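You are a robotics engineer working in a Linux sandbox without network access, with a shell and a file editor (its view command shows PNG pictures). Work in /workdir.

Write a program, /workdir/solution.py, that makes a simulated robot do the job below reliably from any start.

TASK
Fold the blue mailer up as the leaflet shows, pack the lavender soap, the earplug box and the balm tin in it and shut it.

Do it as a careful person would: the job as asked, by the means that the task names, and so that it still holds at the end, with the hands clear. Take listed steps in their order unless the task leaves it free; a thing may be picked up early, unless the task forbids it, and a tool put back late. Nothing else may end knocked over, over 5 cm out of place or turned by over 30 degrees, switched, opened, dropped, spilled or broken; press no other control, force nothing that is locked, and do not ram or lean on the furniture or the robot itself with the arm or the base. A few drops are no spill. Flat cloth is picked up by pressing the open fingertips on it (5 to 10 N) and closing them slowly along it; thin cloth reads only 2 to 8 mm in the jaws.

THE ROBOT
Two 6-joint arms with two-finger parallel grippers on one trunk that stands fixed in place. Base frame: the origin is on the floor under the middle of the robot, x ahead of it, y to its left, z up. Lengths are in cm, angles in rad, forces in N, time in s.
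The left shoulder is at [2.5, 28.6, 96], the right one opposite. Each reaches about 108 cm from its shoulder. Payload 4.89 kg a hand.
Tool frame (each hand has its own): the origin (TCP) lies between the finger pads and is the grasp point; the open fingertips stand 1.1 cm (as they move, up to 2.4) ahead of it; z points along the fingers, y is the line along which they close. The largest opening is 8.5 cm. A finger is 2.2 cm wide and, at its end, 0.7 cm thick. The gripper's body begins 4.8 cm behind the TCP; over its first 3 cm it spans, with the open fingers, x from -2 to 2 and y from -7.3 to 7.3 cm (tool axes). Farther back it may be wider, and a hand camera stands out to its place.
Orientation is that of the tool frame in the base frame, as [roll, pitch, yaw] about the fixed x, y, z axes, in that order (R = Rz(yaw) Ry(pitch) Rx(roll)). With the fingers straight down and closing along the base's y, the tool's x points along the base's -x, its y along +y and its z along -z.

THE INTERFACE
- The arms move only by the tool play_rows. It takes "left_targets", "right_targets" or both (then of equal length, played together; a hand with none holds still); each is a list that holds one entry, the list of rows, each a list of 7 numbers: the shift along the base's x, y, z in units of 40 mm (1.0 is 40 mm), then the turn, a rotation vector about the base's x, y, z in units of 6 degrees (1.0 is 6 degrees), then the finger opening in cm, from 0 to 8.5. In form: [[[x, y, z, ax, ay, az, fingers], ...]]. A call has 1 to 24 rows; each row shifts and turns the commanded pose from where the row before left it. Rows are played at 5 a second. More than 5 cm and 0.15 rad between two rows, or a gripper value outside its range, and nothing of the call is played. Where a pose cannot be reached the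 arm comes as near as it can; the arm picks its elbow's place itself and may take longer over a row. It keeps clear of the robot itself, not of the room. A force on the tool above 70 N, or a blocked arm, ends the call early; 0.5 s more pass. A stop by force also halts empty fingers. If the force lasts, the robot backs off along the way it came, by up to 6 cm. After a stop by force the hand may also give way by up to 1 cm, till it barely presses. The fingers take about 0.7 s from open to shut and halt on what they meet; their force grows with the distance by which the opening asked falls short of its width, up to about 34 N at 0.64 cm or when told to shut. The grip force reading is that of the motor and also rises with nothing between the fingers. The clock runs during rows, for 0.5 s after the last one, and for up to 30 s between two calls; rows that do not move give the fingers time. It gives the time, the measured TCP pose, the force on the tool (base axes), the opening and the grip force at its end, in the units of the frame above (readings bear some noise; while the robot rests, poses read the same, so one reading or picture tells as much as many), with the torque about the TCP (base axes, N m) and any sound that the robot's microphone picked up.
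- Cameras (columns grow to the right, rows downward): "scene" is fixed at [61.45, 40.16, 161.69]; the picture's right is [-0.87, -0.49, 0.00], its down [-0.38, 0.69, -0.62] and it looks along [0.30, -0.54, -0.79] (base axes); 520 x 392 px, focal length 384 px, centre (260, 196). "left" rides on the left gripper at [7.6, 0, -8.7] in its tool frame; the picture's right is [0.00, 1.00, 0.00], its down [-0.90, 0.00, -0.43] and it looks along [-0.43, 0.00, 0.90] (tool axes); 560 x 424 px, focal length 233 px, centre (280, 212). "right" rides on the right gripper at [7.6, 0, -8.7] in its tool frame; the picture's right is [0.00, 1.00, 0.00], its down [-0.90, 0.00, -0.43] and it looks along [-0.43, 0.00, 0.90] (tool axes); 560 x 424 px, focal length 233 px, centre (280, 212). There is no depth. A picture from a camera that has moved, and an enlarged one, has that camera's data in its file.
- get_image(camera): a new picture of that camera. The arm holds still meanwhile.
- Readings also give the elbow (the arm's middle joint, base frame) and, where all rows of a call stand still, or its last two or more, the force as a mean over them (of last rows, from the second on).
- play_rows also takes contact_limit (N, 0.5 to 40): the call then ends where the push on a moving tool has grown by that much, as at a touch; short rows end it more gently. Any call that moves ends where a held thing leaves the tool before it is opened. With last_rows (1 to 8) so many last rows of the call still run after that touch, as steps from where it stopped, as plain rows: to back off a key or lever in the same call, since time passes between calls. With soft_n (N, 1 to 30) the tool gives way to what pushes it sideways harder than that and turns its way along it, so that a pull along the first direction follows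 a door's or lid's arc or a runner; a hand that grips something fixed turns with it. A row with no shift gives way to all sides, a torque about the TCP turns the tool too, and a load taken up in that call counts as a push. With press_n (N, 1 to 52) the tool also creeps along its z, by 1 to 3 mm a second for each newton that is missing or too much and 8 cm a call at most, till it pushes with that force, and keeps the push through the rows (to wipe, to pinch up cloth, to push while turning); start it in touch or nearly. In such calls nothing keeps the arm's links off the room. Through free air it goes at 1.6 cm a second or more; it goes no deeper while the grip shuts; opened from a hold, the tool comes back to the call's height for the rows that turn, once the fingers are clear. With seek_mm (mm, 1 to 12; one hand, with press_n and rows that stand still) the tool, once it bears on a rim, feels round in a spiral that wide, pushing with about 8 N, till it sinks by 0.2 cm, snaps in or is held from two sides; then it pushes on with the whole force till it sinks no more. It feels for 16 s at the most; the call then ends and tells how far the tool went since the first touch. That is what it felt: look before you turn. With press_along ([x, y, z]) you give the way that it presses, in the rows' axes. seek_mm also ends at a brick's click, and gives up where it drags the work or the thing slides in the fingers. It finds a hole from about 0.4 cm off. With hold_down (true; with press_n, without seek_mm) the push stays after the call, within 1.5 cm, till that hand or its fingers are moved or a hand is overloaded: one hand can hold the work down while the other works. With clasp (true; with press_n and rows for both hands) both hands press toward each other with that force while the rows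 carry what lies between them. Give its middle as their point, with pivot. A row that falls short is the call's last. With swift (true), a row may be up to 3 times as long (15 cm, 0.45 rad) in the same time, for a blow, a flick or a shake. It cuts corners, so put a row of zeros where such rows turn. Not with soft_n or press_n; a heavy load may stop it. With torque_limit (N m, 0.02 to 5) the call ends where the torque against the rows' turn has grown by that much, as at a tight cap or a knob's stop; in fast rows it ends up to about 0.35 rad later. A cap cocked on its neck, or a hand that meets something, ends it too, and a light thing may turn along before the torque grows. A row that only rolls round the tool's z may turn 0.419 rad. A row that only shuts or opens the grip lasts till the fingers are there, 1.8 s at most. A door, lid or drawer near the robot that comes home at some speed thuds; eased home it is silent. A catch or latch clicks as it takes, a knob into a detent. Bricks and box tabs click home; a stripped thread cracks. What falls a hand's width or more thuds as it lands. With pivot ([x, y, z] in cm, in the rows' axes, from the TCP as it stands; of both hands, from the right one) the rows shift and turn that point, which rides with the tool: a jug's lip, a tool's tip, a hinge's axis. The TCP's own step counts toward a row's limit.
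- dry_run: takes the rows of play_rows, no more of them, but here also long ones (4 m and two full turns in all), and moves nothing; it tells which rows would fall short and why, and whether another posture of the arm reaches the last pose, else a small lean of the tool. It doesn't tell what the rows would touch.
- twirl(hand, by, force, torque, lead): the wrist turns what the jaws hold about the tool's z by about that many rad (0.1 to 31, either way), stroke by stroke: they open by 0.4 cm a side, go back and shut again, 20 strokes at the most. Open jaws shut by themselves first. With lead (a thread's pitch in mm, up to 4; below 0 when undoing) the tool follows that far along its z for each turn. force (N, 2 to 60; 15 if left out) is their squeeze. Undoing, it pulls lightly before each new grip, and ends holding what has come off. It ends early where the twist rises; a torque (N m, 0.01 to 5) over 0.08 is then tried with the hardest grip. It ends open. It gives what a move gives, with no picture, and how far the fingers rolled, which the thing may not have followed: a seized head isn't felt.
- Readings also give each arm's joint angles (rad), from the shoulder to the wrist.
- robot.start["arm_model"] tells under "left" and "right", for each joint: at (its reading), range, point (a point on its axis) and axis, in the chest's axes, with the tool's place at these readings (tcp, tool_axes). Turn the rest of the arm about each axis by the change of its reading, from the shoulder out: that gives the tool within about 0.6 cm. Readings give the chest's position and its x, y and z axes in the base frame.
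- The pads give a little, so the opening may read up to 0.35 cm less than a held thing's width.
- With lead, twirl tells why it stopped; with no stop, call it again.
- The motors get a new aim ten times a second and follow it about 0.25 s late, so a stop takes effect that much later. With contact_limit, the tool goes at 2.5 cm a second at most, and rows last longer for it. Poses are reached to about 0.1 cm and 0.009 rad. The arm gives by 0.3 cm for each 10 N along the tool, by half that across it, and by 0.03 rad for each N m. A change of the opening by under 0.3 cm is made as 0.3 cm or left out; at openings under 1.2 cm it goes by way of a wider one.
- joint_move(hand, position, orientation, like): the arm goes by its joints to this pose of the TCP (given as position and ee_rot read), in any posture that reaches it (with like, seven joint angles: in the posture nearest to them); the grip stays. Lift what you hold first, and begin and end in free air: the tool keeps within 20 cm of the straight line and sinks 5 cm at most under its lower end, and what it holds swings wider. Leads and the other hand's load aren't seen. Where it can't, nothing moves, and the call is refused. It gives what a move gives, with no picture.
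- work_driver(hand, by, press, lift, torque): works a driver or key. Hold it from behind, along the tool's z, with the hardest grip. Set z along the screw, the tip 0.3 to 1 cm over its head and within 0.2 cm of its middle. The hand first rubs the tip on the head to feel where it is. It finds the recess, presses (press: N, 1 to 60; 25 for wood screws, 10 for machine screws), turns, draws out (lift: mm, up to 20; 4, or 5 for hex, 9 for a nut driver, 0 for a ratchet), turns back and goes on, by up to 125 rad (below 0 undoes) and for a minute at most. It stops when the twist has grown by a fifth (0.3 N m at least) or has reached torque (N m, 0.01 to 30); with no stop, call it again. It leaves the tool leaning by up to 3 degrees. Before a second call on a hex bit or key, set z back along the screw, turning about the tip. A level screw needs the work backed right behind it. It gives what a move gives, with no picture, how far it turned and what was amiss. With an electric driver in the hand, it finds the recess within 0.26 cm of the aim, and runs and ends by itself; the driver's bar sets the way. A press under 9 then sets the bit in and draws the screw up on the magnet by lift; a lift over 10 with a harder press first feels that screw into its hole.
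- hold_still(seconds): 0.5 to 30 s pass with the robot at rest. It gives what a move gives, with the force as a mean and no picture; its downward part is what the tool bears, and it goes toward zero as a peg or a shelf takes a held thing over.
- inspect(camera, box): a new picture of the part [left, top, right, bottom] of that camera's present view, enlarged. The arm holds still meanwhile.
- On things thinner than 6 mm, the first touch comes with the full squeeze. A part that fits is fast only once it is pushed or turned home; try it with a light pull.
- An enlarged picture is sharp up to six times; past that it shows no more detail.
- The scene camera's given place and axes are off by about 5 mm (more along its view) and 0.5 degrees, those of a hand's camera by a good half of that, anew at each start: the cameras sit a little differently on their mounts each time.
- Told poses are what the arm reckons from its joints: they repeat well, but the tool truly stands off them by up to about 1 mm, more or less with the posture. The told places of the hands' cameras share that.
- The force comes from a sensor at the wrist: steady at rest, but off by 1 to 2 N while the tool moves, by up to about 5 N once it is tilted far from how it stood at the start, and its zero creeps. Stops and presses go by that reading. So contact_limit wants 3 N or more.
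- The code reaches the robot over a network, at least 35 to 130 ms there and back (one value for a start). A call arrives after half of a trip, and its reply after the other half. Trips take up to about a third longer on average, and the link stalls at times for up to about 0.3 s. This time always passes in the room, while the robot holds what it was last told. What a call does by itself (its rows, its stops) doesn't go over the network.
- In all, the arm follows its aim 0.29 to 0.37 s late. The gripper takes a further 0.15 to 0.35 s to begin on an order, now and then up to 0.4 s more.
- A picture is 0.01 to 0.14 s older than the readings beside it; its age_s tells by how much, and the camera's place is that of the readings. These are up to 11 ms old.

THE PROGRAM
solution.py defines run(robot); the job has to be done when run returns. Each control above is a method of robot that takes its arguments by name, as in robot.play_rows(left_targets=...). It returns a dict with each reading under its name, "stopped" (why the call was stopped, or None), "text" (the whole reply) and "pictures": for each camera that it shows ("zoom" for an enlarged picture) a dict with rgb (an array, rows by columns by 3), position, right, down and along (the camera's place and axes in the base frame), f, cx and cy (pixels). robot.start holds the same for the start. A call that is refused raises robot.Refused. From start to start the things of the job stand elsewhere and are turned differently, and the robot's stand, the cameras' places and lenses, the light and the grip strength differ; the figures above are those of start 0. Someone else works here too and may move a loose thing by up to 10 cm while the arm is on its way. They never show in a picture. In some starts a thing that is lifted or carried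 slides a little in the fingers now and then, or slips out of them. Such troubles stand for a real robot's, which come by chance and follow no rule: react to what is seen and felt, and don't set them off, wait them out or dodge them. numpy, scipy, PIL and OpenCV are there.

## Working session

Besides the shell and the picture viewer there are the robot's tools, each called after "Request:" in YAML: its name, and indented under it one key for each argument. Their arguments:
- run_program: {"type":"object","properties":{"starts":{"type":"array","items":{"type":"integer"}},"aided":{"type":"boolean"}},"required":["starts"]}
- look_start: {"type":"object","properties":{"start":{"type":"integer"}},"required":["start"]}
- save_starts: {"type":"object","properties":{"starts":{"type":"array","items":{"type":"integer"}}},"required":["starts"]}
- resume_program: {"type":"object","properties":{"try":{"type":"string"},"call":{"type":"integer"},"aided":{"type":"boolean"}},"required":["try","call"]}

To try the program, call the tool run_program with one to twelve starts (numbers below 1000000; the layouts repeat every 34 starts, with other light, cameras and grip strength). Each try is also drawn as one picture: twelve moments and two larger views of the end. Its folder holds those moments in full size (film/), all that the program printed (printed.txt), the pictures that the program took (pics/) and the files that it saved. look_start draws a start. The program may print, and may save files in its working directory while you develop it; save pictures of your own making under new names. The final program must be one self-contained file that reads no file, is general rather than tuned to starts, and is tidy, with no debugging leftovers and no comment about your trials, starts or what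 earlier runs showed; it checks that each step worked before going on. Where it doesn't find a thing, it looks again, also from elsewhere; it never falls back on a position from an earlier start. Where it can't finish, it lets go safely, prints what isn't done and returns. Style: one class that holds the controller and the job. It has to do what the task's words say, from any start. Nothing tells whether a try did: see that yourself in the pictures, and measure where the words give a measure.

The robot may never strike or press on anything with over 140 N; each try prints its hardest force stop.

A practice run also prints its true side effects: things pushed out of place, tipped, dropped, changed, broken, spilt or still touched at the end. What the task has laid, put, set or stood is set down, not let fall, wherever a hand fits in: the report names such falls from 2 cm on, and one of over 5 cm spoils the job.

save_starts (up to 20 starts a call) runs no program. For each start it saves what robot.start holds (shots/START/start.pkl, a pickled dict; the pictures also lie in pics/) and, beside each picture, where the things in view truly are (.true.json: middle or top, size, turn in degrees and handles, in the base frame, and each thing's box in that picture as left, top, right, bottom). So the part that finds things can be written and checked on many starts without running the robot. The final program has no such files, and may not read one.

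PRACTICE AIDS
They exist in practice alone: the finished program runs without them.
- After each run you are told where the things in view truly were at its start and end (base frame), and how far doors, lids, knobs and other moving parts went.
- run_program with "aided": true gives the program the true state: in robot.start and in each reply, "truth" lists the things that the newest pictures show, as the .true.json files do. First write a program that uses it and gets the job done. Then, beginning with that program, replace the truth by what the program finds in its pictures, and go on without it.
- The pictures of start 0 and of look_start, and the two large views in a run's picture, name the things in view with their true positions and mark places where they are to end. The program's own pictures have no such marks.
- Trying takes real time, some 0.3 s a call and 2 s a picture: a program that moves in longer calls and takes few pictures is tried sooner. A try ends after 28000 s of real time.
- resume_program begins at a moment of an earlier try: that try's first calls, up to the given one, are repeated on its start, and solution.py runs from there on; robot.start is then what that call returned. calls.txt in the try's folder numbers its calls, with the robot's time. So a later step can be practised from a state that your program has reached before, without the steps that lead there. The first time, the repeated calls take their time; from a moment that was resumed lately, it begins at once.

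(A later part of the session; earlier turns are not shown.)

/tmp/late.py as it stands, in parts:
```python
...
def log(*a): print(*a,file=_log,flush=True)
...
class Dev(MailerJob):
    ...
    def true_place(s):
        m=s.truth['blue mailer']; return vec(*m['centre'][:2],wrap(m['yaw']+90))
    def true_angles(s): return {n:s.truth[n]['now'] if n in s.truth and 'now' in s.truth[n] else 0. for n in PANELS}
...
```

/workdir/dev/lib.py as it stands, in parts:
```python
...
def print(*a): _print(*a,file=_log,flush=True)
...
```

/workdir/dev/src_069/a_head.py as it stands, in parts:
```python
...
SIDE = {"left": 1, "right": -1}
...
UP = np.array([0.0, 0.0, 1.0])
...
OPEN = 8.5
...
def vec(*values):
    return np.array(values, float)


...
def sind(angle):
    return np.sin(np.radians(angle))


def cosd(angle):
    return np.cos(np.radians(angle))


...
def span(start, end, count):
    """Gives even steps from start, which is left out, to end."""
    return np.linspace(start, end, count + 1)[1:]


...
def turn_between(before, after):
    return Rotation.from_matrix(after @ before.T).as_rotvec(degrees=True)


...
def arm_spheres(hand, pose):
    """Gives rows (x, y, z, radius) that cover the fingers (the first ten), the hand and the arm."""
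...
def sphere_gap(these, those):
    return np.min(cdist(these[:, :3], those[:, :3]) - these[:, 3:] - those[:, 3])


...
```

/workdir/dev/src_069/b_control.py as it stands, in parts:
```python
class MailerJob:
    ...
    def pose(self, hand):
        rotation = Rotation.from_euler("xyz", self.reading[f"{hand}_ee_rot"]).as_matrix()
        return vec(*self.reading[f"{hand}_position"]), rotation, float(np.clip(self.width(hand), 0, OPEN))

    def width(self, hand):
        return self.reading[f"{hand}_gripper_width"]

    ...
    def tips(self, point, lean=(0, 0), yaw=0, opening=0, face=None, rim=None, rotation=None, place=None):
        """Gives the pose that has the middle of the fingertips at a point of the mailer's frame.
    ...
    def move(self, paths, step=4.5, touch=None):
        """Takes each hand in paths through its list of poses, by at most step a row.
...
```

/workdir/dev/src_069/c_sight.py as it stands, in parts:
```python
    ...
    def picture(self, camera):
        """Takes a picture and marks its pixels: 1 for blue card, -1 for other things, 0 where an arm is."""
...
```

View /workdir/view/a.png

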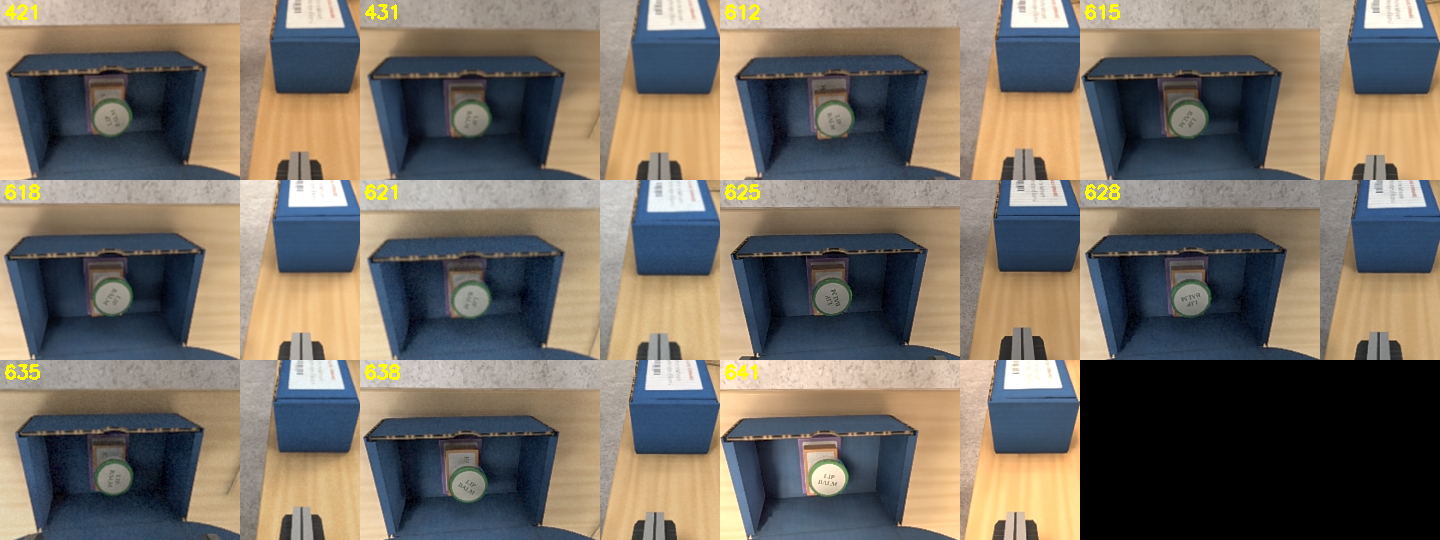

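Request:
resume_program:
  try: "069_start645"
  call: 32
  aided: true

```text
start 645: the program ran to its end; ended at 49 s after 6 calls; force stops 1, the hardest at 70 N; side effects: post is still touched; post flap is still touched; picture: runs/070_start645/film.png
truly, at the start (base frame, cm): blue mailer middle [74.3, -21.5, 74.1], turned -76.0 degrees; lavender soap middle [94.7, 8.9, 75.8], turned 71.0 degrees; blue mailer inside top [74.7, -21.4, 74.3], turned -76.0 degrees; earplug box middle [86.3, 11.7, 75.7], turned 71.0 degrees; balm tin middle [88.9, -54.2, 75.7], turned -133.0 degrees; blue mailer right front ear middle [68.1, -33.5, 74.1], turned to -0.0 degrees (shut 90.0, open 0.0); blue mailer front wall middle [65.6, -23.6, 74.1], turned to 0.0 degrees (shut 90.0, open 0.0); blue mailer right wall top middle [78.2, -37.4, 74.1], turned to 0.0 degrees (shut 90.0, open 0.0); blue mailer right outer wall middle [77.2, -33.3, 74.1], turned to -0.0 degrees (shut 90.0, open 0.0); blue mailer right inner wall middle [79.1, -41.4, 74.1], turned to 0.0 degrees (shut 90.0, open 0.0); blue mailer left front ear middle [63.3, -13.6, 74.1], turned to -0.0 degrees (shut 90.0, open 0.0); blue mailer right back ear middle [85.3, -29.4, 74.1], turned to -0.0 degrees (shut 90.0, open 0.0); blue mailer left outer wall middle [71.5, -9.6, 74.2], turned to 0.0 degrees (shut 90.0, open 0.0)
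truly, at the end (base frame, cm): blue mailer middle [64.6, -8.9, 74.4], turned -88.0 degrees; lavender soap middle [94.7, 8.9, 75.8], turned 71.0 degrees; blue mailer inside top [65.0, -8.8, 74.6], turned -88.0 degrees; earplug box middle [86.3, 11.7, 75.7], turned 71.0 degrees; balm tin middle [88.9, -54.2, 75.7], turned -133.0 degrees; blue mailer tuck flap middle [73.0, -8.4, 95.7], turned to 1.9 degrees (shut 90.0, open 0.0); blue mailer back wall middle [70.7, -8.6, 78.6], turned to 71.6 degrees (shut 90.0, open 0.0); blue mailer front wall middle [55.7, -9.2, 73.5], turned to -1.5 degrees (shut 90.0, open 0.0); blue mailer right lid wing middle [72.5, -18.5, 87.1], turned to 0.0 degrees (shut 90.0, open 0.0); blue mailer lid middle [72.1, -8.5, 87.2], turned to 7.4 degrees (shut 90.0, open 0.0); blue mailer left outer wall middle [64.1, 3.3, 74.3], turned to -0.0 degrees (shut 90.0, open 0.0); blue mailer left back ear middle [70.2, 1.7, 78.4], turned to 0.0 degrees (shut 90.0, open 0.0); blue mailer right outer wall middle [65.2, -21.0, 74.4], turned to 0.1 degrees (shut 90.0, open 0.0); blue mailer right back ear middle [71.1, -18.9, 78.4], turned to 0.1 degrees (shut 90.0, open 0.0); blue mailer left front ear middle [55.4, 1.0, 73.5], turned to 0.0 degrees (shut 90.0, open 0.0); blue mailer right front ear middle [56.3, -19.5, 73.6], turned to 0.0 degrees (shut 90.0, open 0.0)
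truly, parts that move: blue mailer right front ear turns from 90 (shut) to 0 (open) degrees: -0 at the start, -0 to -0 on the way, 0 at the end; blue mailer front wall turns from 90 (shut) to 0 (open) degrees: 0 at the start, -5.6 to 0 on the way, -1.5 at the end; blue mailer right wall top turns from 90 (shut) to 0 (open) degrees: 0 at the start, 0 to 0.3 on the way, 0.3 at the end; blue mailer right outer wall turns from 90 (shut) to 0 (open) degrees: -0 at the start, -0 to 0.1 on the way, 0.1 at the end; blue mailer right inner wall turns from 90 (shut) to 0 (open) degrees: 0 at the start, 0 to 0.1 on the way, 0.1 at the end; blue mailer left front ear turns from 90 (shut) to 0 (open) degrees: -0 at the start, -0 to -0 on the way, 0 at the end; blue mailer right back ear turns from 90 (shut) to 0 (open) degrees: -0 at the start, -0 to 0.1 on the way, 0.1 at the end; blue mailer left outer wall turns from 90 (shut) to 0 (open) degrees: 0 at the start, 0 to 0 on the way, -0 at the end
```

```bash
cd /workdir && cp dev/final_069.py solution.py; r=$(ls -d runs/* | tail -1) && echo $r && cut -c1-200 $r/log.txt; ls $r/pics | grep png
```

```text
runs/070_start645
t: 45.7
left_position: [64.05, -8.84, 76.03]
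left_ee_rot: [-3.136, 0.956, -3.107]
left_ft_force: [0.9, -0.4, -2.0]
left_torque: [0.02, -0.3, 0.05]
left_gripper_width: 8.53
left_grip_force: 0.1
left_joint angles: [0.719, 1.051, 0.0, 1.588, 3.442, 2.161, 0.496]
left_elbow: [33.31, 17.22, 117.1]
right_position: [74.59, -15.06, 95.39]
right_ee_rot: [-3.028, -0.838, 1.541]
right_ft_force: [2.1, 0.7, -0.3]
right_torque: [-0.01, 0.16, 0.16]
right_gripper_width: 0.0
right_grip_force: 29.4
right_joint angles: [-0.063, 0.628, 0.0, 1.389, 1.815, 0.745, 1.4]
right_elbow: [31.01, -42.91, 130.4]
right joints allow a turn about the tool's z of: [1.571, -4.363]
chest position: [-0.03, -0.01, 95.98]
chest axes: [[1.0, -0.0001, 0.0003], [0.0001, 1.0, 0.0], [-0.0003, 0.0, 1.0]]
stops so far: 1, the hardest at 70 N
stopped in row 22 (left hand): the force on the tool passed its limit at 70 N (the readings are from after the stop); the commanded pose is now the measured one
blue mailer [64.6, -8.9, 74.3] None -88.0
lavender soap [94.7, 8.9, 75.8] None 71.0
inside None None -88.0
earplug box [86.3, 11.7, 75.7] None 71.0
balm tin [88.9, -54.2, 75.7] None -133.0
flap [73.0, -8.4, 95.6] 1.9 None
back wall [70.7, -8.6, 78.5] 72.0 None
front wall [55.7, -9.2, 73.6] -1.5 None
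right wing [72.6, -18.5, 87.1] 0.0 None
lid [72.1, -8.5, 87.2] 7.5 None
left outer wall [64.1, 3.3, 74.3] 0.0 None
left back ear [70.2, 1.7, 78.3] 0.0 None
right outer wall [65.2, -21.0, 74.4] 0.1 None
right back ear [71.1, -18.9, 78.4] 0.1 None
left front ear [55.4, 1.0, 73.6] 0.0 None
right front ear [56.3, -19.5, 73.6] 0.0 None
#4 t=47 wait | BW=72 L=7 | d 64.6 -8.9 2 | L 1 0 -2 w8.53 R 3 1 -1 w0.00
#5 t=49 wait | BW=72 L=7 | d 64.6 -8.9 2 | L 0 0 -2 w8.53 R 3 1 -0 w0.00
040_scene.png
041_left.png
042_right.png
045_scene.png
```

```bash
cd /workdir && cat > dev/back_head.py <<'EOF'
def setup(robot):
    s=Dev(robot); s.edge=61.7
    s.picture('scene'); s.place=np.zeros(3)
    holder=lambda h: s.tips((0.3, 0, h), (-54, 0), opening=OPEN, face=UP)
    p,R,_=s.pose('left'); s.place[2]=turn_between(holder(0)[1],R)[2]
    s.place[:2]+=(p-holder(-0.9)[0])[:2]
    log('place',s.place,'true',s.true_place(),'dz',(p-holder(-0.9)[0])[2])
    s.aim['left']=holder(-0.9); s.aim['right']=(*s.aim['right'][:2],0)
    return s
def lifter(s,angle, aside=0):
    def between(*values):
        return np.interp(angle, [60, 100, 118, 128], values)
    face, radius, v = vec(sind(angle), 0, -cosd(angle)), between(20, 20, 11, 6.3), between(4.8, 4.2, 2, 1)
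    point = vec(5.15 + radius * cosd(angle), -v - aside, 0.15 + radius * sind(angle)) + 0.15 * face
    lean = between(0, 8, 20, 20), -between(52, 45, 15, 10)
    return s.tips(point, lean, -90, face=face, rim=(vec(0, -1, 0), 6.8 - v))
def fine(s,tag):
    A=s.true_angles(); m=s.truth['blue mailer']
    log(f'#{s.n} {tag} BW {A["back wall"]:.0f} L {A["lid"]:.0f} FW {A["front wall"]:.1f} base',m['centre'],'L',s.reading['left_ft_force'],s.reading['left_torque'],'w',s.width('left'),'g',s.reading['left_grip_force'],'p',s.reading['left_position'],'R',s.reading['right_ft_force'],
        'gap %.1f'%sphere_gap(*(arm_spheres(h,s.pose(h)) for h in SIDE)))
EOF
cat dev/back_head.py - <<'EOF' | dev/mk2.sh
def run(robot):
    s=setup(robot); fine(s,'start')
    try:
        for a in np.r_[span(12,100,12),span(100,141,14)[1::2]]:
            s.move({'right':[lifter(s,a)]},2.5); fine(s,'%.0f'%a)
    except RuntimeError as e: log(e); fine(s,'err')
    s.picture('scene'); s.picture('left')
EOF
```

```text
(no output)
```

Request:
resume_program:
  try: "069_start645"
  call: 31
  aided: true

```text
start 645: the program ran to its end; ended at 62 s after 22 calls; force stops 0; side effects: post is still touched; post front is still touched; post back is still touched; post lid is still touched; picture: runs/071_start645/film.png
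truly, at the start (base frame, cm): blue mailer middle [74.3, -21.5, 74.1], turned -76.0 degrees; lavender soap middle [94.7, 8.9, 75.8], turned 71.0 degrees; blue mailer inside top [74.7, -21.4, 74.3], turned -76.0 degrees; earplug box middle [86.3, 11.7, 75.7], turned 71.0 degrees; balm tin middle [88.9, -54.2, 75.7], turned -133.0 degrees; blue mailer right front ear middle [68.1, -33.5, 74.1], turned to -0.0 degrees (shut 90.0, open 0.0); blue mailer front wall middle [65.6, -23.6, 74.1], turned to 0.0 degrees (shut 90.0, open 0.0); blue mailer right wall top middle [78.2, -37.4, 74.1], turned to 0.0 degrees (shut 90.0, open 0.0); blue mailer right outer wall middle [77.2, -33.3, 74.1], turned to -0.0 degrees (shut 90.0, open 0.0); blue mailer right inner wall middle [79.1, -41.4, 74.1], turned to 0.0 degrees (shut 90.0, open 0.0); blue mailer left front ear middle [63.3, -13.6, 74.1], turned to -0.0 degrees (shut 90.0, open 0.0); blue mailer right back ear middle [85.3, -29.4, 74.1], turned to -0.0 degrees (shut 90.0, open 0.0); blue mailer left outer wall middle [71.5, -9.6, 74.2], turned to 0.0 degrees (shut 90.0, open 0.0)
truly, at the end (base frame, cm): blue mailer middle [64.6, -8.8, 74.1], turned -88.0 degrees; lavender soap middle [94.7, 8.9, 75.8], turned 71.0 degrees; blue mailer inside top [65.0, -8.8, 74.3], turned -88.0 degrees; earplug box middle [86.3, 11.7, 75.7], turned 71.0 degrees; balm tin middle [88.9, -54.2, 75.7], turned -133.0 degrees; blue mailer back wall middle [66.9, -8.8, 76.8], turned to 136.7 degrees (shut 90.0, open 0.0); blue mailer lid middle [61.4, -9.0, 83.6], turned to -12.8 degrees (shut 90.0, open 0.0); blue mailer front wall middle [55.7, -9.2, 73.7], turned to -6.4 degrees (shut 90.0, open 0.0); blue mailer right back ear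 middle [67.5, -19.0, 76.8], turned to -3.4 degrees (shut 90.0, open 0.0); blue mailer right lid wing middle [61.8, -19.0, 83.5], turned to 0.0 degrees (shut 90.0, open 0.0); blue mailer left back ear middle [66.8, 1.5, 76.8], turned to -3.4 degrees (shut 90.0, open 0.0); blue mailer left outer wall middle [64.2, 3.3, 74.1], turned to 0.0 degrees (shut 90.0, open 0.0); blue mailer right outer wall middle [65.1, -21.0, 74.1], turned to 0.0 degrees (shut 90.0, open 0.0); blue mailer left lid wing middle [61.1, 1.1, 83.5], turned to 0.0 degrees (shut 90.0, open 0.0); blue mailer left front ear middle [55.4, 1.1, 73.7], turned to 0.0 degrees (shut 90.0, open 0.0); blue mailer tuck flap middle [56.6, -9.1, 90.6], turned to 1.2 degrees (shut 90.0, open 0.0)
truly, parts that move: blue mailer right front ear turns from 90 (shut) to 0 (open) degrees: -0 at the start, -0 to -0 on the way, 0 at the end; blue mailer front wall turns from 90 (shut) to 0 (open) degrees: 0 at the start, -6.4 to 0 on the way, -6.4 at the end; blue mailer right wall top turns from 90 (shut) to 0 (open) degrees: 0 at the start, 0 to 0.3 on the way, 0.3 at the end; blue mailer right outer wall turns from 90 (shut) to 0 (open) degrees: -0 at the start, -0 to -0 on the way, 0 at the end; blue mailer right inner wall turns from 90 (shut) to 0 (open) degrees: 0 at the start, 0 to 0.1 on the way, 0.1 at the end; blue mailer left front ear turns from 90 (shut) to 0 (open) degrees: -0 at the start, -0 to -0 on the way, 0 at the end; blue mailer right back ear turns from 90 (shut) to 0 (open) degrees: -0 at the start, -3.4 to 0.1 on the way, -3.4 at the end; blue mailer left outer wall turns from 90 (shut) to 0 (open) degrees: 0 at the start, 0 to 0.1 on the way, 0 at the end
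```

```bash
cd /workdir && cp dev/final_069.py solution.py; r=$(ls -d runs/* | tail -1) && echo $r && cut -c1-220 $r/log.txt; ls $r/pics | grep png
```

```text
runs/071_start645
place [64.65 -8.82  1.05] true [64.5 -8.9  1. ] dz 1.1746015670005079
#1 start BW 6 L 4 FW -5.6 base [64.5, -8.9, 74.1] L [1.5, 3.0, 19.9] [0.22, -0.09, -0.05] w 8.56 g 0.5 p [64.06, -8.83, 75.81] R [2.5, 0.4, -1.1] gap 15.1
#2 19 BW 12 L 8 FW -5.7 base [64.5, -8.9, 74.1] L [1.6, 2.8, 19.8] [0.23, -0.1, -0.06] w 8.56 g 0.1 p [64.06, -8.83, 75.81] R [1.9, -0.4, -2.3] gap 15.8
#3 27 BW 18 L 10 FW -5.7 base [64.5, -8.9, 74.1] L [1.7, 2.6, 19.5] [0.23, -0.11, -0.01] w 8.56 g 0.9 p [64.07, -8.83, 75.81] R [2.4, 0.1, -2.0] gap 16.9
#4 34 BW 24 L 11 FW -5.7 base [64.5, -8.9, 74.1] L [1.6, 2.7, 19.5] [0.22, -0.11, -0.01] w 8.56 g 0.4 p [64.07, -8.83, 75.81] R [2.1, 0.4, -2.1] gap 18.1
#5 41 BW 32 L 11 FW -5.7 base [64.5, -8.9, 74.1] L [1.5, 2.8, 19.6] [0.23, -0.14, -0.01] w 8.56 g 0.2 p [64.07, -8.83, 75.81] R [3.1, 1.1, -2.2] gap 19.4
#6 49 BW 39 L 11 FW -5.8 base [64.5, -8.9, 74.1] L [3.9, 2.5, 19.9] [0.24, -0.13, -0.03] w 8.56 g 0.4 p [64.06, -8.83, 75.81] R [2.6, 0.9, -1.6] gap 20.6
#7 56 BW 47 L 10 FW -5.9 base [64.6, -8.9, 74.1] L [4.5, 2.2, 19.7] [0.23, -0.16, 0.02] w 8.56 g 1.0 p [64.07, -8.83, 75.81] R [2.6, 1.0, -2.0] gap 21.1
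#8 63 BW 54 L 10 FW -5.9 base [64.6, -8.9, 74.1] L [4.1, 2.2, 19.5] [0.25, -0.18, 0.03] w 8.56 g 0.1 p [64.07, -8.83, 75.81] R [2.9, 0.3, -2.2] gap 20.2
#9 71 BW 62 L 10 FW -6.0 base [64.6, -8.8, 74.1] L [4.6, 2.6, 19.7] [0.24, -0.16, 0.11] w 8.56 g 0.5 p [64.09, -8.82, 75.81] R [2.5, -2.0, -2.2] gap 19.2
#10 78 BW 69 L 9 FW -5.6 base [64.7, -8.8, 74.2] L [5.8, 3.1, 19.9] [0.26, -0.2, 0.35] w 8.56 g 0.3 p [64.17, -8.82, 75.81] R [2.4, -4.6, -3.4] gap 17.3
#11 85 BW 77 L 9 FW -5.7 base [64.7, -8.8, 74.1] L [6.3, 2.4, 19.2] [0.23, -0.2, 0.29] w 8.56 g 0.7 p [64.16, -8.81, 75.8] R [2.6, 0.9, -0.9] gap 15.2
#12 93 BW 85 L 8 FW -5.8 base [64.7, -8.8, 74.1] L [5.6, 2.7, 19.1] [0.25, -0.22, 0.29] w 8.56 g 0.5 p [64.16, -8.82, 75.8] R [2.8, 1.1, -1.0] gap 13.0
#13 100 BW 94 L 8 FW -5.8 base [64.7, -8.8, 74.1] L [5.8, 2.8, 19.3] [0.23, -0.18, 0.28] w 8.56 g 0.4 p [64.16, -8.82, 75.8] R [2.6, 0.8, -1.3] gap 10.8
#14 106 BW 101 L 8 FW -5.9 base [64.7, -8.8, 74.1] L [6.2, 2.6, 18.5] [0.21, -0.22, 0.25] w 8.56 g 0.0 p [64.15, -8.82, 75.8] R [2.1, 0.0, -0.2] gap 7.6
#15 112 BW 108 L 7 FW -5.9 base [64.7, -8.8, 74.1] L [4.4, 3.4, 19.1] [0.22, -0.18, 0.24] w 8.56 g 0.4 p [64.15, -8.82, 75.8] R [0.9, 0.0, 0.3] gap 5.2
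#16 118 BW 115 L 5 FW -5.9 base [64.7, -8.8, 74.1] L [3.6, 4.1, 19.0] [0.22, -0.2, 0.24] w 8.56 g 0.7 p [64.15, -8.83, 75.8] R [0.7, -0.3, 0.7] gap 4.1
#17 123 BW 122 L 3 FW -5.9 base [64.7, -8.8, 74.1] L [3.5, 4.0, 19.2] [0.25, -0.19, 0.26] w 8.56 g 0.8 p [64.15, -8.83, 75.8] R [0.5, 0.1, 1.0] gap 3.7
#18 129 BW 128 L 1 FW -5.9 base [64.7, -8.8, 74.1] L [3.5, 4.2, 19.4] [0.21, -0.19, 0.27] w 8.56 g 0.6 p [64.15, -8.83, 75.8] R [0.3, 0.1, 1.1] gap 3.7
#19 135 BW 133 L -5 FW -6.0 base [64.7, -8.8, 74.1] L [3.7, 4.7, 19.0] [0.21, -0.23, 0.25] w 8.56 g 0.5 p [64.15, -8.83, 75.8] R [4.5, 0.4, 1.2] gap 3.1
#20 141 BW 137 L -13 FW -6.3 base [64.6, -8.8, 74.1] L [2.1, 3.9, 19.2] [0.29, -0.39, 0.13] w 8.56 g 0.9 p [64.11, -8.84, 75.81] R [9.4, 0.4, 4.8] gap 2.7
038_scene.png
061_scene.png
062_left.png
```

```bash
cd /workdir && cmp solution.py dev/final_069.py && echo same && wc -l solution.py && python3 -c "import ast;ast.parse(open('solution.py').read());print('parses')" && grep -nE "open\(|truth|pickle|imwrite|\.save\(|start [0-9]|run 0" solution.py | head -20; grep -n "^class \|^def " solution.py
```

```text
same
1572 solution.py
parses
54:def blank_panels():
91:def blank_samples():
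114:def vec(*values):
118:def unit(vector):
122:def sind(angle):
126:def cosd(angle):
130:def wrap(angle, period=360):
134:def span(start, end, count):
139:def turned(rotation_vector):
143:def turn_between(before, after):
147:def orient(lean=(0, 0), yaw=0):
152:def lean_and_yaw(rotation):
160:def lowered(pose, depth):
164:def finger_reach(opening):
169:def box_gap(points, place, size):
175:def arm_posture(hand, position, rotation):
196:def arm_spheres(hand, pose):
214:def sphere_gap(these, those):
218:def project(picture, points):
225:def on_level(picture, pixels, z):
231:def sample(image, pixels, outside=0.0):
237:def panel_frames(place, table, angles):
250:def panel_points(frames, samples, eye):
258:def good_surface(good, rest):
282:def match_surface(views, surface, places, z):
297:def silhouette(picture, frames):
309:class MailerJob:
1571:def run(robot):
```

```bash
cd /workdir && ls -d */ | head -50; ls tries 2>/dev/null | tail -20
```

```text
dev/
pics/
runs/
shots/
start0/
view/
```

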